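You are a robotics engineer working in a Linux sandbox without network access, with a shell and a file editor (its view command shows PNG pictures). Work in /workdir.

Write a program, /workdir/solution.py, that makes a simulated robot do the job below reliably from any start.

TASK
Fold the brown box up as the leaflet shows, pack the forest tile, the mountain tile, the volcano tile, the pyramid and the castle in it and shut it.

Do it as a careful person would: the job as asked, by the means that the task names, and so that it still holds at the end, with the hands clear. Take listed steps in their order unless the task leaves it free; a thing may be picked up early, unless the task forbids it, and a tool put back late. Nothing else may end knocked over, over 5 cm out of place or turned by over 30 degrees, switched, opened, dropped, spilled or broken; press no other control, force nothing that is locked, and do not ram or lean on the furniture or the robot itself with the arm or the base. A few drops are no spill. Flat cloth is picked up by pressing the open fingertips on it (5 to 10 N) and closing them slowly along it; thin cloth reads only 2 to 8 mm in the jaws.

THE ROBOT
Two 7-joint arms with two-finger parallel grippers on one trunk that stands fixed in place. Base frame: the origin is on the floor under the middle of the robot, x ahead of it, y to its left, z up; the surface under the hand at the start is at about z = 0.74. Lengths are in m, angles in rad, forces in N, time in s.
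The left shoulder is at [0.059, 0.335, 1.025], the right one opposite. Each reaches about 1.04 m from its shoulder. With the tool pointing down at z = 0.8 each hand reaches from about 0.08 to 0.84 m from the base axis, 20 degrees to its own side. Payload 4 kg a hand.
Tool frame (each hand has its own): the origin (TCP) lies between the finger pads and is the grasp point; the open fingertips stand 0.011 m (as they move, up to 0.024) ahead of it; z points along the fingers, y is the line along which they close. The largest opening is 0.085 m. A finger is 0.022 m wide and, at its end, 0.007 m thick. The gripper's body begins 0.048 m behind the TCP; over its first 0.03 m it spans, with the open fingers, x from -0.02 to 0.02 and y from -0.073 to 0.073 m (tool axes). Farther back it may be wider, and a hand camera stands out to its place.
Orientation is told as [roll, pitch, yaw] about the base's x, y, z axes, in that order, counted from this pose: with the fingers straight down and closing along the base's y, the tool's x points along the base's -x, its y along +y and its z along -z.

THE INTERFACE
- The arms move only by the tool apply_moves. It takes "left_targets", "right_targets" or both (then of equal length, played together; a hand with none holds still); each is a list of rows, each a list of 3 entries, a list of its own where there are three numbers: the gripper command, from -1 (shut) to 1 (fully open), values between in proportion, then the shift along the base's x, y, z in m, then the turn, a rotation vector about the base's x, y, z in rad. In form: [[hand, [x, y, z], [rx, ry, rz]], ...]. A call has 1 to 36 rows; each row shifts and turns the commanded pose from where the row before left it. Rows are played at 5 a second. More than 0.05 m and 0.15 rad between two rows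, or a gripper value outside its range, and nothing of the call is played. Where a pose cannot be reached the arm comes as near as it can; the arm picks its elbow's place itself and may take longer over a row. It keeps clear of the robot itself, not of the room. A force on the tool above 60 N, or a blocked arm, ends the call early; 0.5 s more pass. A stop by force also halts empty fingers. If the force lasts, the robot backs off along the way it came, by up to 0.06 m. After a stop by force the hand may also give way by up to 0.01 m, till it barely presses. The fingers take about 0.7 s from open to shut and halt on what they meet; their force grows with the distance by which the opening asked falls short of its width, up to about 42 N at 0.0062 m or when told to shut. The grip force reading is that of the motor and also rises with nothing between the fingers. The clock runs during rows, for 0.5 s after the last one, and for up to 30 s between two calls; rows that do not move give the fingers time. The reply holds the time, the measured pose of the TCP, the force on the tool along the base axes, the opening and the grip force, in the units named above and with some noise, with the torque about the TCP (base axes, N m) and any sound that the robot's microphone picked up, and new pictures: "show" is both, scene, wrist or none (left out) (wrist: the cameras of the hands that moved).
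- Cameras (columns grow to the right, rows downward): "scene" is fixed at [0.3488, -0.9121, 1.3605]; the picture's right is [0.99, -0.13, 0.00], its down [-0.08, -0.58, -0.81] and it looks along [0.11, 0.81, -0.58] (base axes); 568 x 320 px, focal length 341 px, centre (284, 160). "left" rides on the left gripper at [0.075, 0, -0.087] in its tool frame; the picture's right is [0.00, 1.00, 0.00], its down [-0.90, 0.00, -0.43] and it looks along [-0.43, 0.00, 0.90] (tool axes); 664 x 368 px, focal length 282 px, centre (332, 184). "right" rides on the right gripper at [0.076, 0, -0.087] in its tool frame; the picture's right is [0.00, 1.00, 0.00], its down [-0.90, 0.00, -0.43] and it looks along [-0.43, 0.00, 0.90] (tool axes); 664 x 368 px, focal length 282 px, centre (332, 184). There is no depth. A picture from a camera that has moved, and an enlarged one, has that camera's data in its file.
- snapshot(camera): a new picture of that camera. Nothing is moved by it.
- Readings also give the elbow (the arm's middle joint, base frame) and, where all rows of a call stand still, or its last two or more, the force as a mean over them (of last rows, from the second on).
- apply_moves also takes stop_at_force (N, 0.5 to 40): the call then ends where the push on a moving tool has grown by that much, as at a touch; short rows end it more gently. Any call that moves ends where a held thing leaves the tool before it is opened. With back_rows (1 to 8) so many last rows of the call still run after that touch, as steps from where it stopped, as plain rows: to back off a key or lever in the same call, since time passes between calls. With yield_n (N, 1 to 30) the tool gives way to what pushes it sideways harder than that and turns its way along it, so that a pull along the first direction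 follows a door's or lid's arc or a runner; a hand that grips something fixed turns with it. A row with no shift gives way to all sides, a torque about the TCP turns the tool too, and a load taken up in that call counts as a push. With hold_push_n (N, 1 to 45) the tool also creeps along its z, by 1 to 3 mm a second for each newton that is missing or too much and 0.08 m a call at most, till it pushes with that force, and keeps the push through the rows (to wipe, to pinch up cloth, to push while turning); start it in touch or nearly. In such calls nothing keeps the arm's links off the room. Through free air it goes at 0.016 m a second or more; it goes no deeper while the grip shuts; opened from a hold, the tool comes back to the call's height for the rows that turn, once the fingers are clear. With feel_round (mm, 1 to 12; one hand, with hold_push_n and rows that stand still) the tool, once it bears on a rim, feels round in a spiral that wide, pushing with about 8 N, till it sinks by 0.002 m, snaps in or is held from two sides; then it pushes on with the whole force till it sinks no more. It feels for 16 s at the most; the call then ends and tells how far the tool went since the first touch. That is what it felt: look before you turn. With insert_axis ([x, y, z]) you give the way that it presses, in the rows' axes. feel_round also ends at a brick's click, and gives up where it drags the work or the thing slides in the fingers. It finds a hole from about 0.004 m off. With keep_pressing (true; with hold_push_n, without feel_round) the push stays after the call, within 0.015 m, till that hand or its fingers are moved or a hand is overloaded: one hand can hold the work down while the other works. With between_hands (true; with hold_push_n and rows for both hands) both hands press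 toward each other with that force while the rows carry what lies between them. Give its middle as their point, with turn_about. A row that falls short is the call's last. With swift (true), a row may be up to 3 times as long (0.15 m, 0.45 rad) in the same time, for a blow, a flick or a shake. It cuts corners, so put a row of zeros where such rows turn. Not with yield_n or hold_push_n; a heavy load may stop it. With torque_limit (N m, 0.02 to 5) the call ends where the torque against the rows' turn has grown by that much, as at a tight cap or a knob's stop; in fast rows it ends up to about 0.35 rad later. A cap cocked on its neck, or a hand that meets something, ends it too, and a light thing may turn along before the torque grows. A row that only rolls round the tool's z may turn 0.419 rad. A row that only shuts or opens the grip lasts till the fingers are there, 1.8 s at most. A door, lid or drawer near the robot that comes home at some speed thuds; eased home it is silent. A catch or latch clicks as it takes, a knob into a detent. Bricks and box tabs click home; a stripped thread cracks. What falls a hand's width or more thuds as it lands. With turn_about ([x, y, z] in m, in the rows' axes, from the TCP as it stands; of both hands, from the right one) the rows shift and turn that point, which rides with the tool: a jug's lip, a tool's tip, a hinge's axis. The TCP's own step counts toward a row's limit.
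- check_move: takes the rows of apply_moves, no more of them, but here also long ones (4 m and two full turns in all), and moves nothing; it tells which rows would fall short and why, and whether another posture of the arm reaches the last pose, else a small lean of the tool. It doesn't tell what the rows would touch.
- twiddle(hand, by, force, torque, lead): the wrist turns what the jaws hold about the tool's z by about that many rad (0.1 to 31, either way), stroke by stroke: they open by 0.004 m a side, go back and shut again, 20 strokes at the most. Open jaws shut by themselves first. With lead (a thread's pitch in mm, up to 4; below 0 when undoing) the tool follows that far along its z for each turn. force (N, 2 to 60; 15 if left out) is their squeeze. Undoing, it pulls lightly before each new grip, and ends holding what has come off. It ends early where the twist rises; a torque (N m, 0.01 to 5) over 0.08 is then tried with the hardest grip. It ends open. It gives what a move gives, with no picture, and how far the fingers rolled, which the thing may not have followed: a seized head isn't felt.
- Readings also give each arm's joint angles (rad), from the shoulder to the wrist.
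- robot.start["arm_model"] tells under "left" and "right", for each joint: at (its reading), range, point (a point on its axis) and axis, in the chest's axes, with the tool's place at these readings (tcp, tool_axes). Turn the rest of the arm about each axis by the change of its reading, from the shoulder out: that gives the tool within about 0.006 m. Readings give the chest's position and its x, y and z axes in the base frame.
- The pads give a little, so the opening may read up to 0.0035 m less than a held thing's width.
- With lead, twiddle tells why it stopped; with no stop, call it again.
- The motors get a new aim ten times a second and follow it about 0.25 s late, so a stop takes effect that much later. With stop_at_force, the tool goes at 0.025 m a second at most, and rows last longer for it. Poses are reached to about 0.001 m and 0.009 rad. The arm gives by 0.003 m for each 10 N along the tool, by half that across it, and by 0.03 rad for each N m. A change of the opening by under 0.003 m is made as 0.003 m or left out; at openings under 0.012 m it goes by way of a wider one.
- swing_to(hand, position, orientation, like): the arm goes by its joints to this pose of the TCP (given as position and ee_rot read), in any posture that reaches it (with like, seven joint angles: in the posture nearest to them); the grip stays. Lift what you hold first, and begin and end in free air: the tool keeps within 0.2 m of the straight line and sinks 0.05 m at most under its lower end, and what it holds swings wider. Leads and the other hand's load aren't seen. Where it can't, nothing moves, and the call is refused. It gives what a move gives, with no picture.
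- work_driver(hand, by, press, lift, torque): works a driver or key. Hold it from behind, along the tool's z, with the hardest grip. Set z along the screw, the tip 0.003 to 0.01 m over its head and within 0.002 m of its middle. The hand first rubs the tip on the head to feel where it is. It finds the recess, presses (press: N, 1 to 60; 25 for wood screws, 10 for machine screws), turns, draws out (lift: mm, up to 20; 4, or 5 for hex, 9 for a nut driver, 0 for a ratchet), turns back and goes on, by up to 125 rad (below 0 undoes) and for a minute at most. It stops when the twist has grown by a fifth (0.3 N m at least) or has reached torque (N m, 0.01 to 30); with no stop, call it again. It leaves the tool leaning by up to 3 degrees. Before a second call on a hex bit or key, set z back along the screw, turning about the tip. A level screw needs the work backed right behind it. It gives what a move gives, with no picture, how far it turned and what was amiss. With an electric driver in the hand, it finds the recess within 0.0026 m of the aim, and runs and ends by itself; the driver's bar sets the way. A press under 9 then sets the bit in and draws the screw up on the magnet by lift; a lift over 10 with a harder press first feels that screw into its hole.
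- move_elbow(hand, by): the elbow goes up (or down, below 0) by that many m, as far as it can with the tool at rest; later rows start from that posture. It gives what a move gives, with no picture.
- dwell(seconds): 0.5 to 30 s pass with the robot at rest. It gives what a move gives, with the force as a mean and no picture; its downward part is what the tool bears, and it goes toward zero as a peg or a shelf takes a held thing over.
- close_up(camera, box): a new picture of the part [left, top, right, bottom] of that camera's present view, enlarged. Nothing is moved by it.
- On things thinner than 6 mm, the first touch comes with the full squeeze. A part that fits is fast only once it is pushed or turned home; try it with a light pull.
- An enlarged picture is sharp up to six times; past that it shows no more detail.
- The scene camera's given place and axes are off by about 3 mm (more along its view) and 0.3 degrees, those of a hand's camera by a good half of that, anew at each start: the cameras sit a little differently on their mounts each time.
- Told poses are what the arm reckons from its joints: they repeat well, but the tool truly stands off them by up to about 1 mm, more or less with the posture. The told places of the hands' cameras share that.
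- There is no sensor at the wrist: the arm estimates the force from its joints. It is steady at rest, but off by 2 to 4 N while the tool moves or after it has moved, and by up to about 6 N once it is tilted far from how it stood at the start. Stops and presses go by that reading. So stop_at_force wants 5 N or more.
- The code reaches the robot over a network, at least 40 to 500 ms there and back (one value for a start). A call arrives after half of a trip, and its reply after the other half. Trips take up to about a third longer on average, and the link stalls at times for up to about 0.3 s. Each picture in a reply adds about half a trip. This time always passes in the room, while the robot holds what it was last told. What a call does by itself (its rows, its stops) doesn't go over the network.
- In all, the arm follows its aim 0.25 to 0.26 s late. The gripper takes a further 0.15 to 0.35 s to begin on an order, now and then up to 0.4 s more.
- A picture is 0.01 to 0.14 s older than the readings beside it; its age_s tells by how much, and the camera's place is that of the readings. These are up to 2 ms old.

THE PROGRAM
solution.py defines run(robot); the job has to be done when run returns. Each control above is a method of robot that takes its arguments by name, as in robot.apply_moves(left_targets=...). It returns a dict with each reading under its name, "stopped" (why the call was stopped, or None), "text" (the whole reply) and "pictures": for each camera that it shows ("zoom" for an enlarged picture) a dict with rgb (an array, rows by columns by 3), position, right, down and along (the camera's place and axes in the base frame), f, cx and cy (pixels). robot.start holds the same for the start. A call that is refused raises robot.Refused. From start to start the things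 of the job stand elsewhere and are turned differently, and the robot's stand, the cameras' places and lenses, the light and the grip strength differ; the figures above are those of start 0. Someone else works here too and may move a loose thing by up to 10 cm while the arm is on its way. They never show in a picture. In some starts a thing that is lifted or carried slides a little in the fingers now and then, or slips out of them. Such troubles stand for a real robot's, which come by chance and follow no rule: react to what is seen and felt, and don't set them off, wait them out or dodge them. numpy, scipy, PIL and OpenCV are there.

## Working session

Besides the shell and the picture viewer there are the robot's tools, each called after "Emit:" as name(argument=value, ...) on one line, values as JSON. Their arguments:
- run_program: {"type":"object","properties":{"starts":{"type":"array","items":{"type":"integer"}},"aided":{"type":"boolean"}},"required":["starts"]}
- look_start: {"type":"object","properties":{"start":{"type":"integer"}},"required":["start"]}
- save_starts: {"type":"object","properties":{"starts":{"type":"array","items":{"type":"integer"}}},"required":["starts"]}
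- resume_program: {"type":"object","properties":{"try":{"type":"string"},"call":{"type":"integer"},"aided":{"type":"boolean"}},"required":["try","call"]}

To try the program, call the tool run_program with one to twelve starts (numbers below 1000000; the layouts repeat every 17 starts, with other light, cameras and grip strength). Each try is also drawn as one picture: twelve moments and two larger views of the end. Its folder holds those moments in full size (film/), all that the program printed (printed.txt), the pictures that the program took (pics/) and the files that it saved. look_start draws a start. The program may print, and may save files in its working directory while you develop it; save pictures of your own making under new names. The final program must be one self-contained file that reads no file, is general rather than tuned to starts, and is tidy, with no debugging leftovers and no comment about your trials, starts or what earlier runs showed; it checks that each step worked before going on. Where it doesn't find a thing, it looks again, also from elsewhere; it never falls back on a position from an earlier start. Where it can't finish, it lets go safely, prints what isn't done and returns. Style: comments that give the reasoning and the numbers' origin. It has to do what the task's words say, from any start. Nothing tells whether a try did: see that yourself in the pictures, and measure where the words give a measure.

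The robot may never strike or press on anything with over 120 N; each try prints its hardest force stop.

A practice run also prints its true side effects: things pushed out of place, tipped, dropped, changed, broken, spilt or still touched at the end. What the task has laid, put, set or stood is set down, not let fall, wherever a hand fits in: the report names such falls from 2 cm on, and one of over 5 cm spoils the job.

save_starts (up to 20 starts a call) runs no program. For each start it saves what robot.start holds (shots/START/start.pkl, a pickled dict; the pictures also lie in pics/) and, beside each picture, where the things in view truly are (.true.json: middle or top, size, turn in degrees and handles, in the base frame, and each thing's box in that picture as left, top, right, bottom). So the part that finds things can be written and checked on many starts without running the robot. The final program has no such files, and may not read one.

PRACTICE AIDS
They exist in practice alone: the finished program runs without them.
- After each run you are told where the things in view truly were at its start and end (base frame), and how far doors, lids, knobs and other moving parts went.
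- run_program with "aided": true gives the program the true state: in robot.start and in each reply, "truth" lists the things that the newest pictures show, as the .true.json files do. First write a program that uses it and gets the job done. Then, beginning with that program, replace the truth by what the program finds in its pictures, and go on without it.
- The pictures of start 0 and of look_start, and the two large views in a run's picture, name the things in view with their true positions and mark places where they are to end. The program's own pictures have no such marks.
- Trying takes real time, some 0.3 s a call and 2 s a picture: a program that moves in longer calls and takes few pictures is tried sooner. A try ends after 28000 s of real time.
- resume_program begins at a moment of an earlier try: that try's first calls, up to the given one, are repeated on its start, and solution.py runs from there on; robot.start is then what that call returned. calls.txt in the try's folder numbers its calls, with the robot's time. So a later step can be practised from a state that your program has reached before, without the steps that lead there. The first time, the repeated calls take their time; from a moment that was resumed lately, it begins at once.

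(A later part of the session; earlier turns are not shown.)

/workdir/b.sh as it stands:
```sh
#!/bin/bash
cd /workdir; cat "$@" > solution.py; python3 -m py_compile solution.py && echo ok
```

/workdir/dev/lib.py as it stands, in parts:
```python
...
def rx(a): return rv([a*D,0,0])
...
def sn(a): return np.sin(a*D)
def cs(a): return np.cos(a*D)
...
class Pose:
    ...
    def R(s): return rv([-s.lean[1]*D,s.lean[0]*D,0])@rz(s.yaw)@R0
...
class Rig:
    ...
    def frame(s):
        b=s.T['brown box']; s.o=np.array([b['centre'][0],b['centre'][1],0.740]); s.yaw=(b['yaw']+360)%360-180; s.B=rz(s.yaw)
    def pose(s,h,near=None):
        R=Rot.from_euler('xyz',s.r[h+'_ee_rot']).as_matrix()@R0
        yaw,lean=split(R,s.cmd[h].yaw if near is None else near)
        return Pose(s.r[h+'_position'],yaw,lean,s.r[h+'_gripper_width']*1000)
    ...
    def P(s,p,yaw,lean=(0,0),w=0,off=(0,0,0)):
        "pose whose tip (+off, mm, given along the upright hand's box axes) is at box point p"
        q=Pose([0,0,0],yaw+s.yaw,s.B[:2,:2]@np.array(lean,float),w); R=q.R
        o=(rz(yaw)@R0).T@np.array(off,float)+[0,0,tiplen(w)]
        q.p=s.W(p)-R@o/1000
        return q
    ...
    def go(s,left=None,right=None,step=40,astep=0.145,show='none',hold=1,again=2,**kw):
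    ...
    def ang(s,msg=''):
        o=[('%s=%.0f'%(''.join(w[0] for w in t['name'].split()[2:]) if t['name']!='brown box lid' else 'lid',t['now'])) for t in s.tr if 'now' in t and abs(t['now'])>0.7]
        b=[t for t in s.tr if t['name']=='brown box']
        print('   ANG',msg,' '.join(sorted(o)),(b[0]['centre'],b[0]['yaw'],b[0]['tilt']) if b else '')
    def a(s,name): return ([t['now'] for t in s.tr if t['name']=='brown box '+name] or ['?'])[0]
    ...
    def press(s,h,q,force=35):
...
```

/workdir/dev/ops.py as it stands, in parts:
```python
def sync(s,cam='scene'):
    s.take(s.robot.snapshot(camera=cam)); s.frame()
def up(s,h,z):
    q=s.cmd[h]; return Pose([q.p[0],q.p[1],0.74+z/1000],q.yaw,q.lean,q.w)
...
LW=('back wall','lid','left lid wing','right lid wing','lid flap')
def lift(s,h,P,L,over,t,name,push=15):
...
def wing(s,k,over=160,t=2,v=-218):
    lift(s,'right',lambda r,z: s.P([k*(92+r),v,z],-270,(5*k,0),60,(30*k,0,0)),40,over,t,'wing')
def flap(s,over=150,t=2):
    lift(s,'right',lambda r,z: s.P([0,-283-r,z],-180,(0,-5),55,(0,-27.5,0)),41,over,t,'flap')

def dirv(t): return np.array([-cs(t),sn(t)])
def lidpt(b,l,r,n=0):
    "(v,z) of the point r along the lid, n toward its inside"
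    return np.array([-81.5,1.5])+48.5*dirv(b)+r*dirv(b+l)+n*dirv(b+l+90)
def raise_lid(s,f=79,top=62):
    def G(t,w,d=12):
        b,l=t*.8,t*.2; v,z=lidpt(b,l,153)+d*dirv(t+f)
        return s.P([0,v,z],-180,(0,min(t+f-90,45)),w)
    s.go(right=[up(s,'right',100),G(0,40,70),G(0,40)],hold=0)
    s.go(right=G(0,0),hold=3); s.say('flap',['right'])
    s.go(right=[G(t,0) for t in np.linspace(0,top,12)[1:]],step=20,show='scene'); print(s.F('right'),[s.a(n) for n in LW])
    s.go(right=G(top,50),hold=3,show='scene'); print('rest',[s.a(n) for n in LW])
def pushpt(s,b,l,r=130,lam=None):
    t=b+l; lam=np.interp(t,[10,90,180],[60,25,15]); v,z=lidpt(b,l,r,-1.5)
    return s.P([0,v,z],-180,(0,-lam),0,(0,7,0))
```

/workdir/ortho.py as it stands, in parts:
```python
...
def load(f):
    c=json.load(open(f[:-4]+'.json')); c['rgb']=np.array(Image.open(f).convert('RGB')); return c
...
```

Emit:
resume_program(try="039_start0", call=186, aided=true)

```text
start 0: the program ran to its end; ended at 463 s after 15 calls; force stops 0; side effects: none; picture: runs/040_start0/film.png
truly, at the start (base frame, m): brown box middle [0.485, -0.185, 0.741], turned -180.0 degrees; forest tile middle [0.307, 0.087, 0.756], turned -167.0 degrees; brown box inside top [0.485, -0.186, 0.743], turned -180.0 degrees; mountain tile middle [0.39, 0.106, 0.756], turned -167.0 degrees; volcano tile middle [0.473, 0.124, 0.756], turned -167.0 degrees; pyramid middle [0.329, 0.174, 0.756], turned -167.0 degrees; castle middle [0.417, 0.193, 0.756], turned -167.0 degrees; brown box front wall middle [0.485, -0.078, 0.741], turned to -0.0 degrees (shut 90.0, open 0.0); brown box wall top middle [0.485, -0.051, 0.741], turned to -0.0 degrees (shut 90.0, open 0.0); flannel middle [0.576,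 0.35, 0.756], its own corners [[0.692, 0.4, 0.741], [0.628, 0.317, 0.741], [0.498, 0.281, 0.741], [0.502, 0.431, 0.741]], 33% lying open; brown box right front ear middle [0.364, -0.078, 0.741], turned to -0.0 degrees (shut 90.0, open 0.0); brown box inner wall middle [0.485, -0.023, 0.741], turned to -0.0 degrees (shut 90.0, open 0.0); brown box right side middle [0.364, -0.185, 0.741], turned to 0.0 degrees (shut 90.0, open 0.0); tile board middle [0.382, 0.145, 0.743], turned -77.0 degrees; brown box left front ear middle [0.606, -0.077, 0.741], turned to -0.0 degrees (shut 90.0, open 0.0); brown box left side middle [0.606, -0.184, 0.741], turned to 0.0 degrees (shut 90.0, open 0.0)
truly, at the end (base frame, m): brown box middle [0.461, -0.116, 0.741], turned -179.0 degrees; forest tile middle [0.307, 0.087, 0.756], turned -167.0 degrees; brown box inside top [0.461, -0.117, 0.743], turned -179.0 degrees; mountain tile middle [0.39, 0.106, 0.756], turned -167.0 degrees; volcano tile middle [0.473, 0.124, 0.756], turned -167.0 degrees; pyramid middle [0.329, 0.174, 0.756], turned -167.0 degrees; castle middle [0.417, 0.193, 0.756], turned -167.0 degrees; brown box wall top middle [0.458, -0.037, 0.791], turned to 83.9 degrees (shut 90.0, open 0.0); brown box front wall middle [0.458, -0.034, 0.766], turned to 89.4 degrees (shut 90.0, open 0.0); brown box inner wall middle [0.459, -0.041, 0.767], turned to 95.2 degrees (shut 90.0, open 0.0); brown box lid flap middle [0.462, -0.173, 0.923], turned to 91.1 degrees (shut 90.0, open 0.0); brown box left front ear middle [0.526, -0.036, 0.766], turned to 89.6 degrees (shut 90.0, open 0.0); brown box lid middle [0.463, -0.211, 0.854], turned to 53.3 degrees (shut 90.0, open 0.0); brown box left lid wing middle [0.555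, -0.189, 0.852], turned to 89.4 degrees (shut 90.0, open 0.0); brown box right lid wing middle [0.37, -0.194, 0.852], turned to 87.9 degrees (shut 90.0, open 0.0); brown box left side middle [0.557, -0.113, 0.766], turned to 89.5 degrees (shut 90.0, open 0.0)
truly, parts that move: brown box front wall turns from 90 (shut) to 0 (open) degrees: -0 at the start, -0 to 89.5 on the way, 89.4 at the end; brown box wall top turns from 90 (shut) to 0 (open) degrees: -0 at the start, -0 to 83.9 on the way, 83.9 at the end; brown box right front ear turns from 90 (shut) to 0 (open) degrees: -0 at the start, -0 to -0 on the way, -0 at the end; brown box inner wall turns from 90 (shut) to 0 (open) degrees: -0 at the start, -0 to 95.2 on the way, 95.2 at the end; brown box right side turns from 90 (shut) to 0 (open) degrees: 0 at the start, 0 to 89.5 on the way, 89.5 at the end; brown box left front ear turns from 90 (shut) to 0 (open) degrees: -0 at the start, -0 to 89.6 on the way, 89.6 at the end; brown box left side turns from 90 (shut) to 0 (open) degrees: 0 at the start, 0 to 89.5 on the way, 89.5 at the end; brown box lid flap turns from 90 (shut) to 0 (open) degrees: 79.8 at the start, 79.8 to 163.7 on the way, 91.1 at the end
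   ANG  bw=90 fw=90 iw=95 lf=80 lid=55 llw=89 ls=89 rbe=90 rlw=88 rs=89 wt=84 ([0.462, -0.152, 0.743], -179.0, 1)
free [ 4.9 -1.2  1.2] [-2.3 -1.6  1.3] [90.5, 52.3, 89.4, 87.9, 79.8] [0.462, -0.141, 0.741]
69 [ 4.9 -1.   1. ] [-1.3 -0.8  0.7] [90.5, 66.0, 89.4, 87.9, 79.8] [0.461, -0.128, 0.741]
tuck [4.8 0.6 2.2] [-0.7 -1.7  1.1] [90.4, 66.1, 89.4, 87.9, 109.2] [0.461, -0.129, 0.741]
78 [6.9 1.4 2.2] [-0.2 -4.2  7.2] [90.5, 74.8, 89.4, 87.9, 163.7] [0.461, -0.117, 0.741]
away [ 6. -1.  2.] [-1.  -0.1  1.2] [90.3, 76.8, 89.4, 87.9, 96.8] [0.46, -0.116, 0.741]
84 [ 5.8 -1.1  2. ] [-0.5  0.2  1.7] [90.5, 83.9, 89.4, 87.9, 94.8] [0.46, -0.115, 0.741]
89 [ 6.  -1.   2.1] [-1.8  0.7  2.9] [90.4, 89.7, 89.4, 87.9, 91.0] [0.46, -0.115, 0.741]
92 [ 6.  -1.   2.1] [-1.4  0.1  6.5] ['?', 92.0, 89.4, 87.9, 90.9] [0.461, -0.116, 0.741]
95 [ 6.  -1.1  2.1] [-4.9 -1.7 19.6] ['?', 92.0, 89.4, 87.9, 90.8] [0.461, -0.116, 0.741]
rel [ 5.8 -1.1  2.3] [-1.5 -0.9 -1.3] ['?', 53.3, 89.4, 87.9, 91.1] [0.461, -0.116, 0.741]
   ANG  fw=89 iw=95 lf=91 lfe=90 lid=53 llw=89 ls=90 rlw=88 wt=84 ([0.461, -0.116, 0.741], -179.0, 0)
   ANG  fw=89 iw=95 lf=91 lfe=90 lid=53 llw=89 ls=90 rlw=88 wt=84 ([0.461, -0.116, 0.741], -179.0, 0)
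```

```bash
cd /workdir
python3 - <<'EOF'
t=open('dev/ops.py').read()
t=t.replace("def raise_lid(s,f=79,top=62):","def raise_lid(s,f=100,top=60):").replace("min(t+f-90,45)","min(t+f-90,50)")
t+='''def fork(s,b,l,al,psi,k=-1,a=30,r=112,w=None,rel=None):
    "jaws on the lid/wing corner: inner pad's corner on the lid, outer pad's corner on the wing at angle al"
    t=b+l; lam=np.interp(t,[45,90,125,180],[-42,-18,5,15])
    er=np.r_[0,dirv(t)]; en=np.r_[0,dirv(t+90)]; o=np.array([k,0,0.])
    y0=np.array([k*cs(psi),sn(psi),0]); x0=np.array([-k*sn(psi),cs(psi),0]); y=rx(-lam)@y0
    if w is None:
        nw=o*sn(al)-en*cs(al); w=(1.5+a*sn(al)-1.5*cs(al))/(y@nw)
    A=np.r_[k*(92-a),lidpt(b,l,r,-1.5)]
    q=s.P(A,-270+k*psi,(0,lam),w,x0*11-y0*w/2)
    return q
'''
open('dev/ops.py','w').write(t)
EOF
cat > dev/e7.py <<'EOF'
def run(robot):
    s=Rig(robot); sync(s)
    s.go(left=up(s,'left',110),right=s.P([-60,-260,130],-270,(0,0),60))
    s.go(left=s.P([0,-150,100],180,(0,30),0),hold=0)
    s.press('left',s.P([0,-150,3],180,(0,30),0,(0,7,0))); sync(s)
    wing(s,-1,98,0); s.frame(); wing(s,1,168,3); s.frame(); flap(s,174,12)
    s.go(left=s.P([0,-140,100],180,(0,30),0),step=20)
    s.go(left=s.P([0,-20,90],180,(0,25),0),show='both'); s.frame()
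    s.press('left',s.P([0,-25,3],180,(0,25),0,(0,7,0)),25); sync(s)
    raise_lid(s)
    s.go(right=[s.P([0,-330,170],-180,(0,-10),0),s.P([0,-320,40],-180,(0,-60),0),s.P([0,-300,18],-180,(0,-60),0),s.P([0,-255,18],-180,(0,-60),0)],show='both'); print([s.a(n) for n in LW])
    s.go(right=[pushpt(s,b,l) for b,l in ((15,3),(40,8),(55,8),(70,8),(85,8),(90,20))],step=15,show='both'); print([s.a(n) for n in LW])
    robot.dwell(seconds=5)
    s.go(right=[pushpt(s,b,l) for b,l in ((85,8),(70,5),(50,0),(30,0))],step=25,show='scene'); s.ang('rest')
    s.go(left=s.P([0,-10,100],180,(0,25),0),step=15,show='both'); s.ang('rest')
EOF
./b.sh dev/lib.py dev/ops.py dev/e7.py
```

```text
ok
```

Emit:
resume_program(try="035_start0", call=102, aided=true)

```text
start 0: the program ran to its end; ended at 387 s after 49 calls; force stops 0; side effects: none; picture: runs/041_start0/film.png
truly, at the start (base frame, m): brown box middle [0.485, -0.185, 0.741], turned -180.0 degrees; forest tile middle [0.307, 0.087, 0.756], turned -167.0 degrees; brown box inside top [0.485, -0.186, 0.743], turned -180.0 degrees; mountain tile middle [0.39, 0.106, 0.756], turned -167.0 degrees; volcano tile middle [0.473, 0.124, 0.756], turned -167.0 degrees; pyramid middle [0.329, 0.174, 0.756], turned -167.0 degrees; castle middle [0.417, 0.193, 0.756], turned -167.0 degrees; brown box front wall middle [0.485, -0.078, 0.741], turned to -0.0 degrees (shut 90.0, open 0.0); brown box wall top middle [0.485, -0.051, 0.741], turned to -0.0 degrees (shut 90.0, open 0.0); flannel middle [0.576, 0.35, 0.756], its own corners [[0.692, 0.4, 0.741], [0.628, 0.317, 0.741], [0.498, 0.281, 0.741], [0.502, 0.431, 0.741]], 33% lying open; brown box right front ear middle [0.364, -0.078, 0.741], turned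 to -0.0 degrees (shut 90.0, open 0.0); brown box inner wall middle [0.485, -0.023, 0.741], turned to -0.0 degrees (shut 90.0, open 0.0); brown box right side middle [0.364, -0.185, 0.741], turned to 0.0 degrees (shut 90.0, open 0.0); tile board middle [0.382, 0.145, 0.743], turned -77.0 degrees; brown box left front ear middle [0.606, -0.077, 0.741], turned to -0.0 degrees (shut 90.0, open 0.0); brown box left side middle [0.606, -0.184, 0.741], turned to 0.0 degrees (shut 90.0, open 0.0)
truly, at the end (base frame, m): brown box middle [0.462, -0.158, 0.741], turned 180.0 degrees; forest tile middle [0.307, 0.087, 0.756], turned -167.0 degrees; brown box inside top [0.462, -0.159, 0.743], turned 180.0 degrees; pyramid middle [0.329, 0.174, 0.756], turned -167.0 degrees; brown box lid flap middle [0.462, -0.365, 0.901], turned to 87.2 degrees (shut 90.0, open 0.0); brown box lid middle [0.462, -0.328, 0.831], turned to 6.2 degrees (shut 90.0, open 0.0); brown box wall top middle [0.462, -0.079, 0.791], turned to 84.0 degrees (shut 90.0, open 0.0); brown box inner wall middle [0.462, -0.083, 0.767], turned to 95.1 degrees (shut 90.0, open 0.0); brown box front wall middle [0.462, -0.076, 0.766], turned to 89.4 degrees (shut 90.0, open 0.0); brown box left side middle [0.559, -0.158, 0.766], turned to 88.9 degrees (shut 90.0, open 0.0); brown box right side middle [0.365, -0.158, 0.766], turned to 88.9 degrees (shut 90.0, open 0.0); brown box left back ear middle [0.531, -0.238, 0.766], turned to 86.1 degrees (shut 90.0, open 0.0); brown box left front ear middle [0.53, -0.079, 0.767], turned to 89.6 degrees (shut 90.0, open 0.0); brown box right back ear middle [0.392, -0.238, 0.766], turned to 86.0 degrees (shut 90.0, open 0.0); brown box back wall middle [0.462, -0.258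, 0.758], turned to 41.5 degrees (shut 90.0, open 0.0); brown box left lid wing middle [0.572, -0.327, 0.836], turned to 12.4 degrees (shut 90.0, open 0.0)
truly, parts that move: brown box front wall turns from 90 (shut) to 0 (open) degrees: -0 at the start, -0 to 89.4 on the way, 89.4 at the end; brown box wall top turns from 90 (shut) to 0 (open) degrees: -0 at the start, -0 to 84.2 on the way, 84 at the end; brown box right front ear turns from 90 (shut) to 0 (open) degrees: -0 at the start, -0 to 89.6 on the way, 89.6 at the end; brown box inner wall turns from 90 (shut) to 0 (open) degrees: -0 at the start, -0 to 95.1 on the way, 95.1 at the end; brown box right side turns from 90 (shut) to 0 (open) degrees: 0 at the start, 0 to 88.9 on the way, 88.9 at the end; brown box left front ear turns from 90 (shut) to 0 (open) degrees: -0 at the start, -0 to 89.6 on the way, 89.6 at the end; brown box left side turns from 90 (shut) to 0 (open) degrees: 0 at the start, 0 to 88.9 on the way, 88.9 at the end; brown box right back ear turns from 90 (shut) to 0 (open) degrees: 85.8 at the start, 85.7 to 90.1 on the way, 86 at the end
276s press | l [   1.7 -157.6    3.4] e[ 4.4 -7.8 29.9] F[ 1.7  1.8 32.6] w0
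  r0 32.0 f 8.7 edge 39.9 tip 2.5
  r0 27.8 f 13.9 edge 39.4 tip 2.4
wing [-14.7  -3.6   2.9] [-15.9   0.2  23.7]    ANG over fw=89 iw=95 lbe=86 ls=89 rlw=68 rs=89 wt=84 ([0.468, -0.168, 0.742], -179.0, 0)
   ANG rest iw=95 lbe=86 ls=89 rbe=86 rlw=33 rs=89 wt=84 ([0.468, -0.168, 0.742], -179.0, 0)
  r0 32.0 f 11.6 edge 36.9 tip 3.6
  r0 29.7 f 13.1 edge 35.2 tip 4.1
wing [ 1.  -1.7 -0.5] [-0.2  0.   2. ]    ANG over lbe=86 llw=12 ls=89 rbe=86 rlw=33 rs=89 ([0.467, -0.168, 0.742], -180.0, 0)
   ANG rest lbe=86 llw=12 ls=89 rbe=86 rlw=33 rs=89 ([0.467, -0.168, 0.742], -180.0, 0)
  r0 33.0 f 9.9 edge 39.6 tip 2.8
  r0 29.6 f 13.9 edge 39.2 tip 2.7
flap [ -3.1 -13.2   7.9] [ 0.3 -1.   1.4]    ANG over lbe=86 lf=170 llw=12 ls=89 rbe=86 rlw=33 rs=89 ([0.467, -0.168, 0.742], -180.0, 0)
   ANG rest lbe=86 lf=103 llw=12 ls=89 rbe=86 rlw=33 rs=89 ([0.467, -0.168, 0.742], -180.0, 0)
355s press | l [  1.  -31.7   3.3] e[ 5.4 -3.8 19.4] F[ 1.4  1.9 26.2] w0
358s flap | r [  -0.4 -281.7   14.2] e[-0.5 -0.8  0.8] F[-1.9 -0.6 -2.8] w3
  TXT the right wrist leant on something, up to 25 N
[-0.9 -1.1 -4.6] [49.1, 9.4, '?', '?', 81.2]
  TXT the right wrist leant on something, up to 28 N
rest [11.6, '?', '?', '?', '?']
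  TXT the right wrist leant on something, up to 25 N
[14.9, -1.3, 12.4, 32.6, 87.4]
[90.5, 18.7, '?', '?', 87.2]
   ANG rest bw=42 fw=89 iw=95 lbe=86 lf=87 lid=7 ls=89 rbe=86 rs=89 wt=84 ([0.465, -0.161, 0.741], 180.0, 0)
   ANG rest fw=89 iw=95 lbe=86 lf=87 lfe=90 lid=6 ls=89 rbe=86 rs=89 wt=84 ([0.462, -0.158, 0.741], 180.0, 0)
```

```bash
cd /workdir
python3 - <<'EOF'
import pickle,json
d=pickle.load(open('shots/0/start.pkl','rb'))
print(d.keys())
print(json.dumps(d['arm_model'])[:2600])
print(d['text'][:1500])
EOF
grep -n "def \|class " lay.py ortho.py
```

```text
dict_keys(['stopped', 'text', 't', 'left_position', 'left_ee_rot', 'left_ft_force', 'left_ft_torque', 'left_gripper_width', 'left_gripper_force', 'left_joint angles', 'left_elbow', 'right_position', 'right_ee_rot', 'right_ft_force', 'right_ft_torque', 'right_gripper_width', 'right_gripper_force', 'right_joint angles', 'right_elbow', 'chest position', 'chest axes', 'pictures', 'arm_model'])
{"left": {"at": [-0.16266, 0.26459, -0.38711, 1.4563, 0.09948, 1.44025, 2.9161], "range": [[-3.05433, 3.05433], [-2.19911, 2.19911], [-3.05433, 3.05433], [0.03491, 2.53073], [-3.05433, 3.05433], [-2.04204, 2.04204], [-3.05433, 3.05433]], "point": [[0.06, 0.33, -0.1284], [0.0591, 0.3353, 0.0], [0.1124, 0.3505, 0.2031], [0.1653, 0.3532, 0.4068], [0.3654, 0.3008, 0.3802], [0.4678, 0.2772, 0.3664], [0.4677, 0.277, 0.199]], "axis": [[0.0, 0.0, -1.0], [-0.1619, 0.9868, 0.0], [0.258, 0.0423, 0.9652], [0.2096, 0.9728, -0.0987], [0.9664, -0.2215, -0.1302], [0.2233, 0.9747, -0.0003], [-0.0001, -0.0003, -1.0]], "slides": [false, false, false, false, false, false, false], "tcp": [0.4677, 0.277, 0.0569], "tool_axes": [[-1.0, -0.0002, 0.0001], [-0.0002, 1.0, -0.0003], [-0.0001, -0.0003, -1.0]]}, "right": {"at": [0.24103, 0.3557, -0.41818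, 1.33413, 0.14277, 1.48056, 2.49338], "range": [[-3.05433, 3.05433], [-2.19911, 2.19911], [-3.05433, 3.05433], [0.03491, 2.53073], [-3.05433, 3.05433], [-2.04204, 2.04204], [-3.05433, 3.05433]], "point": [[0.06, -0.33, -0.1284], [0.0613, -0.3352, 0.0], [0.134, -0.3239, 0.1972], [0.2014, -0.3014, 0.3953], [0.3631, -0.1709, 0.3775], [0.4471, -0.107, 0.368], [0.447, -0.1069, 0.2006]], "axis": [[0.0, 0.0, 1.0], [-0.2386, 0.9711, 0.0], [-0.3382, -0.0831, -0.9374], [-0.5877, 0.7966, 0.1414], [-0.7938, -0.6015, 0.0897], [-0.604, 0.797, -0.0003], [-0.0005, 0.0, 1.0]], "slides": [false, false, false, false, false, false, false], "tcp": [0.4471, -0.1069, 0.0585], "tool_axes": [[-1.0, -0.0002, -0.0005], [-0.0002, 1.0, 0.0], [0.0005, 0.0, -1.0]]}}
t: 0.0
left_position: [0.4677, 0.2768, 1.0818]
left_ee_rot: [0.0, 0.0, 0.0]
left_ft_force: [0.0, 0.0, 0.0]
left_ft_torque: [0.0, 0.0, 0.0]
left_gripper_width: 0.0851
left_gripper_force: 0.1
left_joint angles: [-0.162, 0.265, -0.387, 1.456, 0.099, 1.44, 2.916]
left_elbow: [0.1649, 0.3529, 1.432]
right_position: [0.4471, -0.1069, 1.0833]
right_ee_rot: [0.0, 0.0, 0.0]
right_ft_force: [0.0, 0.0, 0.0]
right_ft_torque: [0.0, 0.0, 0.0]
right_gripper_width: 0.0851
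right_gripper_force: 0.0
right_joint angles: [0.241, 0.356, -0.419, 1.333, 0.143, 1.48, 2.494]
right_elbow: [0.2008, -0.301, 1.4201]
chest position: [-0.0001, 0.0001, 1.0248]
chest axes: [[1.0, 0.0, 0.0], [0.0, 1.0, 0.0], [0.0, 0.0, 1.0]]
lay.py:4:def truth(i):
ortho.py:3:def load(f):
ortho.py:5:def proj(c,P):
```

```bash
cd /workdir && cat > dev/e8.py <<'EOF'
def run(robot):
    s=Rig(robot); s.o=np.array([0,0,.74]); s.yaw=0; s.B=np.eye(3); log=[]
    def rec(h,tag):
        q=s.pose(h); c=s.cmd[h]
        log.append(dict(h=h,tag=tag,q=s.r[h+'_joint angles'],dp=(q.p-c.p).tolist(),dr=Rot.from_matrix(q.R@c.R.T).as_rotvec().tolist(),F=s.r[h+'_ft_force'],T=s.r[h+'_ft_torque'],p=q.p.tolist(),R=q.R.tolist(),el=s.r[h+'_elbow']))
    for h,x,y,yaw,lean in (('right',360,-560,-270,(0,0)),('right',580,-540,-180,(0,-25)),('right',580,-200,-270,(5,0)),('left',480,-200,180,(0,30)),('left',560,60,90,(0,0))):
        if h=='left' and s.cmd['right'].p[2]<0.9: s.go(right=[up(s,'right',150),s.P([450,-500,250],-180)])
        P=lambda dx,dy,z: s.P([x+dx,y+dy,z],yaw,lean,0)
        s.go(**{h:[up(s,h,max(120,(s.cmd[h].p[2]-.74)*1000)),P(0,0,120),P(0,0,20)]},hold=3); rec(h,'free')
        s.go(**{h:P(0,0,-10)},step=6,hold=3); rec(h,'p')
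        s.go(**{h:P(0,0,-26)},step=6,hold=3); rec(h,'p')
        for d in ((5,0),(-5,0),(0,5),(0,-5)):
            s.go(**{h:P(*d,-26)},step=4,hold=3); rec(h,'p')
        s.go(**{h:P(0,0,20)},step=8,hold=3); rec(h,'free')
    json.dump(dict(log=log,model=robot.start['arm_model']),open('comp.json','w'))
EOF
./b.sh dev/lib.py dev/ops.py dev/e8.py
```

```text
ok
```

Emit:
run_program(starts=[0], aided=true)

```text
start 0: the program crashed; ended at 16 s after 5 calls; force stops 1, the hardest at 62 N; side effects: none; picture: runs/042_start0/film.png
truly, at the start (base frame, m): brown box middle [0.485, -0.185, 0.741], turned -180.0 degrees; forest tile middle [0.307, 0.087, 0.756], turned -167.0 degrees; brown box inside top [0.485, -0.186, 0.743], turned -180.0 degrees; mountain tile middle [0.39, 0.106, 0.756], turned -167.0 degrees; volcano tile middle [0.473, 0.124, 0.756], turned -167.0 degrees; pyramid middle [0.329, 0.174, 0.756], turned -167.0 degrees; castle middle [0.417, 0.193, 0.756], turned -167.0 degrees; brown box front wall middle [0.485, -0.078, 0.741], turned to -0.0 degrees (shut 90.0, open 0.0); brown box wall top middle [0.485, -0.051, 0.741], turned to -0.0 degrees (shut 90.0, open 0.0); flannel middle [0.576, 0.35, 0.756], its own corners [[0.692, 0.4, 0.741], [0.628, 0.317, 0.741], [0.498, 0.281, 0.741], [0.502, 0.431, 0.741]], 33% lying open; brown box right front ear middle [0.364, -0.078, 0.741], turned to -0.0 degrees (shut 90.0, open 0.0); brown box inner wall middle [0.485, -0.023, 0.741], turned to -0.0 degrees (shut 90.0, open 0.0); brown box right side middle [0.364, -0.185, 0.741], turned to 0.0 degrees (shut 90.0, open 0.0); tile board middle [0.382, 0.145, 0.743], turned -77.0 degrees; brown box left front ear middle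 [0.606, -0.077, 0.741], turned to -0.0 degrees (shut 90.0, open 0.0); brown box left side middle [0.606, -0.184, 0.741], turned to 0.0 degrees (shut 90.0, open 0.0)
truly, at the end (base frame, m): brown box middle [0.485, -0.185, 0.741], turned -180.0 degrees; brown box inside top [0.485, -0.186, 0.743], turned -180.0 degrees; mountain tile middle [0.39, 0.106, 0.756], turned -167.0 degrees; volcano tile middle [0.473, 0.124, 0.756], turned -167.0 degrees; pyramid middle [0.329, 0.174, 0.756], turned -167.0 degrees; castle middle [0.417, 0.193, 0.756], turned -167.0 degrees; brown box lid flap middle [0.486, -0.489, 0.741], turned to 0.0 degrees (shut 90.0, open 0.0); brown box lid middle [0.486, -0.392, 0.741], turned to 0.0 degrees (shut 90.0, open 0.0); brown box left lid wing middle [0.597, -0.395, 0.741], turned to 0.0 degrees (shut 90.0, open 0.0); brown box back wall middle [0.485, -0.291, 0.741], turned to -0.0 degrees (shut 90.0, open 0.0); flannel middle [0.576, 0.35, 0.756], its own corners [[0.692, 0.4, 0.741], [0.628, 0.317, 0.741], [0.498, 0.281, 0.741], [0.502, 0.431, 0.741]], 33% lying open; brown box left back ear middle [0.606, -0.29, 0.741], turned to 0.0 degrees (shut 90.0, open 0.0); tile board middle [0.382, 0.145, 0.743], turned -77.0 degrees; brown box right side middle [0.364, -0.185, 0.741], turned to 0.0 degrees (shut 90.0, open 0.0)
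truly, parts that move: brown box front wall turns from 90 (shut) to 0 (open) degrees: -0 at the start, -0 to -0 on the way, -0 at the end; brown box wall top turns from 90 (shut) to 0 (open) degrees: -0 at the start, -0 to -0 on the way, -0 at the end; brown box right front ear turns from 90 (shut) to 0 (open) degrees: -0 at the start, -0 to -0 on the way, -0 at the end; brown box inner wall turns from 90 (shut) to 0 (open) degrees: -0 at the start, -0 to -0 on the way, -0 at the end; brown box right side turns from 90 (shut) to 0 (open) degrees: 0 at the start, 0 to 0 on the way, 0 at the end; brown box left front ear turns from 90 (shut) to 0 (open) degrees: -0 at the start, -0 to -0 on the way, -0 at the end; brown box left side turns from 90 (shut) to 0 (open) degrees: 0 at the start, 0 to 0 on the way, 0 at the end; brown box lid flap turns from 90 (shut) to 0 (open) degrees: 0 at the start, 0 to 0 on the way, 0 at the end
  STOP stopped in row 4 (right hand): the force on the tool passed its limit 
Traceback (most recent call last):
  File "solution.py", line 240, in run
    s.go(**{h:P(*d,-26)},step=4,hold=3); rec(h,'p')
    ~~~~^^^^^^^^^^^^^^^^^^^^^^^^^^^^^^^
  File "solution.py", line 76, in go
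    if 'passed its limit' in r['stopped']: raise RuntimeError('force')
                                           ^^^^^^^^^^^^^^^^^^^^^^^^^^^
RuntimeError: force
```

```bash
cd /workdir && python3 - <<'EOF'
t=open('dev/e8.py').read()
t=t.replace("""        s.go(**{h:P(0,0,-26)},step=6,hold=3); rec(h,'p')
        for d in ((5,0),(-5,0),(0,5),(0,-5)):
            s.go(**{h:P(*d,-26)},step=4,hold=3); rec(h,'p')
""","""        k=(log[-1]['F'][2]-log[-2]['F'][2])/log[-1]['dp'][2]/1000; z=-10+log[-1]['dp'][2]*1000-32/k; z=max(z,-26)
        s.go(**{h:P(0,0,z)},step=6,hold=3); rec(h,'p')
        for d in ((4,0),(-4,0),(0,5),(0,-5)):
            s.go(**{h:P(*d,z)},step=4,hold=3); rec(h,'p')
""").replace("    json.dump","        json.dump")
open('dev/e8.py','w').write(t)
EOF
./b.sh dev/lib.py dev/ops.py dev/e8.py
```

```text
ok
```

Emit:
run_program(starts=[0], aided=true)

```text
start 0: the program ran to its end; ended at 103 s after 42 calls; force stops 0; side effects: none; picture: runs/043_start0/film.png
truly, at the start (base frame, m): brown box middle [0.485, -0.185, 0.741], turned -180.0 degrees; forest tile middle [0.307, 0.087, 0.756], turned -167.0 degrees; brown box inside top [0.485, -0.186, 0.743], turned -180.0 degrees; mountain tile middle [0.39, 0.106, 0.756], turned -167.0 degrees; volcano tile middle [0.473, 0.124, 0.756], turned -167.0 degrees; pyramid middle [0.329, 0.174, 0.756], turned -167.0 degrees; castle middle [0.417, 0.193, 0.756], turned -167.0 degrees; brown box front wall middle [0.485, -0.078, 0.741], turned to -0.0 degrees (shut 90.0, open 0.0); brown box wall top middle [0.485, -0.051, 0.741], turned to -0.0 degrees (shut 90.0, open 0.0); flannel middle [0.576, 0.35, 0.756], its own corners [[0.692, 0.4, 0.741], [0.628, 0.317, 0.741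], [0.498, 0.281, 0.741], [0.502, 0.431, 0.741]], 33% lying open; brown box right front ear middle [0.364, -0.078, 0.741], turned to -0.0 degrees (shut 90.0, open 0.0); brown box inner wall middle [0.485, -0.023, 0.741], turned to -0.0 degrees (shut 90.0, open 0.0); brown box right side middle [0.364, -0.185, 0.741], turned to 0.0 degrees (shut 90.0, open 0.0); tile board middle [0.382, 0.145, 0.743], turned -77.0 degrees; brown box left front ear middle [0.606, -0.077, 0.741], turned to -0.0 degrees (shut 90.0, open 0.0); brown box left side middle [0.606, -0.184, 0.741], turned to 0.0 degrees (shut 90.0, open 0.0)
truly, at the end (base frame, m): brown box middle [0.488, -0.189, 0.742], turned -180.0 degrees; forest tile middle [0.307, 0.087, 0.756], turned -167.0 degrees; brown box inside top [0.488, -0.191, 0.743], turned -180.0 degrees; mountain tile middle [0.39, 0.106, 0.756], turned -167.0 degrees; volcano tile middle [0.473, 0.124, 0.756], turned -167.0 degrees; pyramid middle [0.329, 0.174, 0.756], turned -167.0 degrees; castle middle [0.417, 0.193, 0.756], turned -167.0 degrees; brown box inner wall middle [0.487, -0.028, 0.742], turned to -0.0 degrees (shut 90.0, open 0.0); brown box wall top middle [0.487, -0.055, 0.742], turned to -0.0 degrees (shut 90.0, open 0.0); brown box left front ear middle [0.609, -0.081, 0.742], turned to 0.0 degrees (shut 90.0, open 0.0); brown box front wall middle [0.488, -0.083, 0.742], turned to 0.0 degrees (shut 90.0, open 0.0); tile board middle [0.382, 0.145, 0.743], turned -77.0 degrees; brown box right front ear middle [0.367, -0.082, 0.742], turned to -0.0 degrees (shut 90.0, open 0.0); brown box left side middle [0.609, -0.189, 0.742], turned to 0.2 degrees (shut 90.0, open 0.0); brown box lid flap middle [0.489, -0.493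, 0.741], turned to 0.0 degrees (shut 90.0, open 0.0); flannel middle [0.576, 0.35, 0.756], its own corners [[0.692, 0.4, 0.741], [0.628, 0.317, 0.741], [0.498, 0.281, 0.741], [0.502, 0.431, 0.741]], 33% lying open
truly, parts that move: brown box front wall turns from 90 (shut) to 0 (open) degrees: -0 at the start, -0 to -0 on the way, 0 at the end; brown box wall top turns from 90 (shut) to 0 (open) degrees: -0 at the start, -0 to -0 on the way, -0 at the end; brown box right front ear turns from 90 (shut) to 0 (open) degrees: -0 at the start, -0 to -0 on the way, -0 at the end; brown box inner wall turns from 90 (shut) to 0 (open) degrees: -0 at the start, -0 to -0 on the way, -0 at the end; brown box right side turns from 90 (shut) to 0 (open) degrees: 0 at the start, 0 to 0.2 on the way, 0.2 at the end; brown box left front ear turns from 90 (shut) to 0 (open) degrees: -0 at the start, -0 to -0 on the way, 0 at the end; brown box left side turns from 90 (shut) to 0 (open) degrees: 0 at the start, 0 to 0.2 on the way, 0.2 at the end; brown box lid flap turns from 90 (shut) to 0 (open) degrees: 0 at the start, 0 to 0 on the way, 0 at the end
```

```bash
cd /workdir && cat > fitc.py <<'EOF'
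import json,numpy as np,glob
from scipy.spatial.transform import Rotation as Rot
from scipy.optimize import nnls
np.set_printoptions(precision=2,suppress=True,linewidth=160)
d=json.load(open(glob.glob('runs/043_start0/**/comp.json',recursive=True)[0])); M=d['model']
def fk(m,q):
    P=np.array(m['point']); A=np.array(m['axis']); t=np.array(m['tcp'])
    for i in range(7):
        R=Rot.from_rotvec(A[i]*(q[i]-m['at'][i])).as_matrix()
        P[i+1:]=(P[i+1:]-P[i])@R.T+P[i]; A[i+1:]=A[i+1:]@R.T; t=R@(t-P[i])+P[i]
    return P,A,t
X=[];Y=[]
for e in d['log']:
    P,A,t=fk(M[e['h']],e['q']); J=np.r_[np.cross(A,t-P).T,A.T]
    if e['tag']=='free':
        print('free',e['h'],np.array(e['dp'])*1000,np.array(e['F']),np.array(e['T']),'fkerr',(t+[0,0,1.0248]-e['p'])*1000); continue
    tip=np.array(e['R'])[:,2]*0.024; F=np.array(e['F']); W=np.r_[F,np.cross(tip,F)]
    X.append(J[:3]*(J.T@W)); Y.append(e['dp']); e['x']=X[-1]
X=np.concatenate(X);Y=np.concatenate(Y)
for G in (np.eye(7),np.array([[1,0]]*4+[[0,1]]*3)):
    c,_=nnls(X@G,Y); c=G@c; print('K',1/np.maximum(c,1e-9),'rms mm',np.std(X@c-Y)*1000)
for e in d['log']:
    if 'x' in e: print(e['h'][0],np.array(e['F']),np.array(e['dp'])*1000,(e['x']@c-e['dp'])*1000,'tipz %.1f'%((e['p'][2]+e['R'][2][2]*.024-.74)*1000))
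EOF
python3 fitc.py
```

```text
free right [ 0.2 -0.2  1.8] [-0.7 -1.1 -0.7] [ 0.08 -0.2  -0.19] fkerr [ 0.01  0.05 -0.42]
free right [ 0.8 -0.5  1. ] [-0.8 -0.9 -2.2] [ 0.04 -0.11 -0.21] fkerr [-0.2   0.71  0.04]
free right [0.5  0.64 1.95] [-1.1 -0.7 -0.8] [-0.13 -0.21 -0.15] fkerr [ 0.45 -0.4   0.67]
free right [0.4  0.24 2.15] [-0.6  0.8 -1.9] [-0.15 -0.04 -0.26] fkerr [0.04 0.12 0.58]
free right [ 1.01 -0.4   1.29] [-2.4 -2.5 -1.5] [ 0.19 -0.36 -0.29] fkerr [ 0.28  0.17 -0.18]
free right [ 1.51 -0.2   1.99] [-0.2 -0.1  0.5] [-0.05  0.06 -0.21] fkerr [-0.12  0.37 -0.32]
free left [0.1  0.5  1.22] [ 2.9 -1.6  1.6] [ 0.13  0.45 -0.05] fkerr [ 0.01  0.69 -0.61]
free left [ 0.1  -0.6   0.62] [ 3.2 -0.8  1.6] [ 0.06  0.47 -0.24] fkerr [-0.36 -0.11 -0.34]
free left [0.3 0.4 0.1] [0.6 0.2 2.2] [-0.13  0.3   0.07] fkerr [-0.03  0.33 -0.44]
free left [0.8 0.  0.6] [-0.4  1.3 -0.9] [-0.38  0.03 -0.13] fkerr [-0.04 -1.28  0.5 ]
K [2.71e+03 4.80e+02 5.17e+02 1.00e+09 1.00e+09 2.38e+02 1.00e+09] rms mm 3.3267853873944695
K [621.45 621.45 621.45 621.45 331.9  331.9  331.9 ] rms mm 4.923651236988716
r [-3.7  0.4 17.7] [ 1.  -0.5 10. ] [-0.   -1.51 -6.61] tipz 0.0
r [-6.8  2.6 36.7] [ 0.9  -0.5  17.39] [  1.6   -2.2  -10.45] tipz 0.0
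r [-13.2   1.7  38.4] [-2.9  -0.5  17.39] [  0.97  -2.32 -11.37] tipz 0.0
r [-1.   2.8 35.2] [ 4.8  -0.5  17.39] [ 1.74 -2.62 -9.48] tipz 0.0
r [-7.1 -4.7 35.4] [ 0.9  -5.4  17.39] [ 2.15 -3.72 -9.55] tipz 0.0
r [-5.1 10.3 37.8] [ 1.    4.4  17.39] [  1.92  -0.48 -11.09] tipz 0.0
r [-6.9  2.2 16.3] [ 0.3   0.34 11.75] [ 0.03  1.31 -4.27] tipz 1.8
r [-12.3   4.   33.1] [ 0.3   0.24 21.79] [ 1.67  2.82 -5.92] tipz 1.6
r [-19.5   4.4  35.7] [-3.6   0.24 21.79] [ 0.76  2.47 -6.91] tipz 1.6
r [-5.5  4.1 31.3] [ 4.1   0.24 21.79] [ 2.64  3.63 -4.62] tipz 1.6
r [-11.   -1.3  32.7] [ 0.3  -4.56 21.89] [ 1.95  1.52 -5.74] tipz 1.6
r [-13.8   9.9  35.1] [ 0.4   4.94 21.69] [ 1.75  4.8  -5.16] tipz 1.6
r [-7.2 -2.4 18.8] [ 1.21 -0.5  12.59] [-0.77 -0.08 -5.77] tipz 2.6
r [-11.5  -3.5  31.5] [ 1.41 -0.5  19.65] [-0.2   0.1  -7.91] tipz 2.4
r [-13.2  -2.6  31.7] [ 0.71 -0.1  19.55] [-0.89  0.88 -8.04] tipz 2.3
r [-2.4 -1.5 28.2] [ 8.31  0.   19.65] [-0.36  0.84 -5.9 ] tipz 2.4
r [-7.8 -7.6 31. ] [ 4.61 -4.9  19.55] [ 0.11 -0.59 -6.87] tipz 2.3
r [-6.1  4.  29.3] [ 4.61  4.8  19.65] [-0.02  2.77 -6.18] tipz 2.4
l [-0.1  5.1 18.9] [ 1.6  -1.1  13.62] [ 6.46 -3.35  0.92] tipz 3.7
l [-3.2  8.2 34. ] [ 2.5  -2.2  24.68] [ 7.41 -7.74  0.99] tipz 3.4
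l [-1.8  4.1 31.8] [ 1.5  -4.8  24.48] [ 8.26 -7.04  2.04] tipz 3.2
l [ 8.3  0.7 28.5] [ 9.2  -4.8  24.58] [12.68 -4.42  4.07] tipz 3.3
l [ 6.1 -5.4 27.2] [ 5.3  -9.6  24.48] [10.69 -4.72  4.97] tipz 3.3
l [ 0.9 11.4 33.1] [ 5.5  -0.2  24.48] [11.31 -5.27  0.81] tipz 3.1
l [-3.9  4.4 16.4] [ 1.1 -0.5 10. ] [ 1.97  1.37 -2.55] tipz 0.0
l [-11.6   8.8  38.3] [ 1.1  -0.5  22.54] [ 3.48  0.57 -5.84] tipz 0.0
l [-17.1   8.7  39. ] [-2.6  -0.5  22.54] [ 1.99 -0.5  -7.59] tipz 0.0
l [-5.6  7.4 35.3] [ 4.9  -0.5  22.54] [ 4.33  0.42 -4.86] tipz 0.0
l [-9.5  2.4 35.8] [ 1.   -5.4  22.54] [ 3.89 -0.99 -5.  ] tipz 0.0
l [-11.9  14.1  38.8] [ 1.2   4.4  22.54] [ 4.04  1.55 -6.87] tipz 0.0
```

```bash
cd /workdir && python3 - <<'EOF'
t=open('fitc.py').read()
i=t.index('X=[];Y=[]')
t=t[:i]+'''X=[];Y=[]
for e in d['log']:
    P,A,t=fk(M[e['h']],e['q']); J=np.r_[np.cross(A,t-P).T,A.T]
    if e['tag']=='free': continue
    R=np.array(e['R']); z=R[:,2]; F=np.array(e['F']); W=np.r_[F,np.cross(z*.024,F)]
    X.append(np.c_[J[:3]*(J.T@W),z*(z@F),F-z*(z@F),[0,0,1]]); Y.append(e['dp']); e['x']=X[-1]
X=np.concatenate(X);Y=np.concatenate(Y)
G2=np.zeros((10,5)); G2[:4,0]=1; G2[4:7,1]=1; G2[7,2]=G2[8,3]=G2[9,4]=1
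for G in (np.eye(10),G2):
    c,_=nnls(X@G,Y); c=G@c; print('K',1/np.maximum(c[:7],1e-5),c[7:]*1000,'rms mm',np.std(X@c-Y)*1000)
for e in d['log']:
    if 'x' in e: print(e['h'][0],np.array(e['F']),np.array(e['dp'])*1000,(e['x']@c-e['dp'])*1000,np.array(e['dr'])*57.3)
'''
open('fitc.py','w').write(t)
EOF
python3 fitc.py
```

```text
K [100000.     1070.71    524.49   1379.58    984.31    560.59 100000.  ] [0.3  0.08 2.34] rms mm 1.068454359381459
K [  1285.42   1285.42   1285.42   1285.42 100000.   100000.   100000.  ] [0.26 0.23 4.76] rms mm 1.3326567917479837
r [-3.7  0.4 17.7] [ 1.  -0.5 10. ] [-1.19 -0.58  1.03] [ 0.   -0.17  0.07]
r [-6.8  2.6 36.7] [ 0.9  -0.5  17.39] [-0.87 -0.81  0.33] [ 0.   -0.29  0.07]
r [-13.2   1.7  38.4] [-2.9  -0.5  17.39] [-0.38 -1.24  0.33] [-0.    0.06  0.01]
r [-1.   2.8 35.2] [ 4.8  -0.5  17.39] [-1.75 -0.76  0.41] [ 0.   -0.8   0.01]
r [-7.1 -4.7 35.4] [ 0.9  -5.4  17.39] [-0.97  0.28  0.42] [-0.17 -0.4   0.01]
r [-5.1 10.3 37.8] [ 1.    4.4  17.39] [-0.14 -1.73  0.3 ] [ 0.23 -0.29  0.01]
r [-6.9  2.2 16.3] [ 0.3   0.34 11.75] [-0.69 -0.4   0.22] [0.21 0.   0.21]
r [-12.3   4.   33.1] [ 0.3   0.24 21.79] [-0.32 -0.56 -2.05] [ 0.38 -0.11  0.21]
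r [-19.5   4.4  35.7] [-3.6   0.24 21.79] [ 0.67 -0.9  -2.02] [0.5  0.29 0.2 ]
r [-5.5  4.1 31.3] [ 4.1   0.24 21.79] [-1.23  0.02 -1.8 ] [ 0.33 -0.51  0.32]
r [-11.   -1.3  32.7] [ 0.3  -4.56 21.89] [-0.11  0.72 -1.7 ] [-0.19 -0.23  0.21]
r [-13.8   9.9  35.1] [ 0.4   4.94 21.69] [-0.41 -1.48 -1.64] [1.01 0.   0.32]
r [-7.2 -2.4 18.8] [ 1.21 -0.5  12.59] [-1.33 -0.14  0.26] [ 0.11 -0.3  -0.1 ]
r [-11.5  -3.5  31.5] [ 1.41 -0.5  19.65] [-1.35 -0.23 -1.18] [ 0.11 -0.3   0.01]
r [-13.2  -2.6  31.7] [ 0.71 -0.1  19.55] [-1.43  0.06 -1.17] [ 0.17 -0.07  0.01]
r [-2.4 -1.5 28.2] [ 8.31  0.   19.65] [-4.34  0.17 -0.91] [ 0.17 -1.16  0.01]
r [-7.8 -7.6 31. ] [ 4.61 -4.9  19.55] [-2.6   1.23 -0.69] [-0.06 -0.59 -0.22]
r [-6.1  4.  29.3] [ 4.61  4.8  19.65] [-2.49 -0.72 -0.83] [ 0.63 -0.7   0.07]
l [-0.1  5.1 18.9] [ 1.6  -1.1  13.62] [2.22 0.56 2.96] [-0.54 -0.4   0.09]
l [-3.2  8.2 34. ] [ 2.5  -2.2  24.68] [1.89 0.06 1.08] [-1.11 -0.52  0.03]
l [-1.8  4.1 31.8] [ 1.5  -4.8  24.48] [2.91 0.81 1.02] [-1.4  -0.52 -0.04]
l [ 8.3  0.7 28.5] [ 9.2  -4.8  24.58] [1.86 1.26 1.  ] [-1.51 -1.32  0.19]
l [ 6.1 -5.4 27.2] [ 5.3  -9.6  24.48] [2.73 2.19 1.03] [-1.91 -1.09  0.19]
l [ 0.9 11.4 33.1] [ 5.5  -0.2  24.48] [2.55 0.93 0.93] [-1.   -0.69  0.2 ]
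l [-3.9  4.4 16.4] [ 1.1 -0.5 10. ] [0.12 1.38 2.65] [-0.    0.11  0.18]
l [-11.6   8.8  38.3] [ 1.1  -0.5  22.54] [0.22 1.36 0.32] [0.   0.   0.18]
l [-17.1   8.7  39. ] [-2.6  -0.5  22.54] [ 0.93  0.67 -0.37] [-0.    0.46  0.13]
l [-5.6  7.4 35.3] [ 4.9  -0.5  22.54] [-0.85  1.3   0.03] [-0.11 -0.69  0.13]
l [-9.5  2.4 35.8] [ 1.   -5.4  22.54] [0.45 2.38 0.08] [-0.17 -0.4   0.13]
l [-11.9  14.1  38.8] [ 1.2   4.4  22.54] [ 0.56 -0.03 -0.05] [ 0.06 -0.06  0.13]
```

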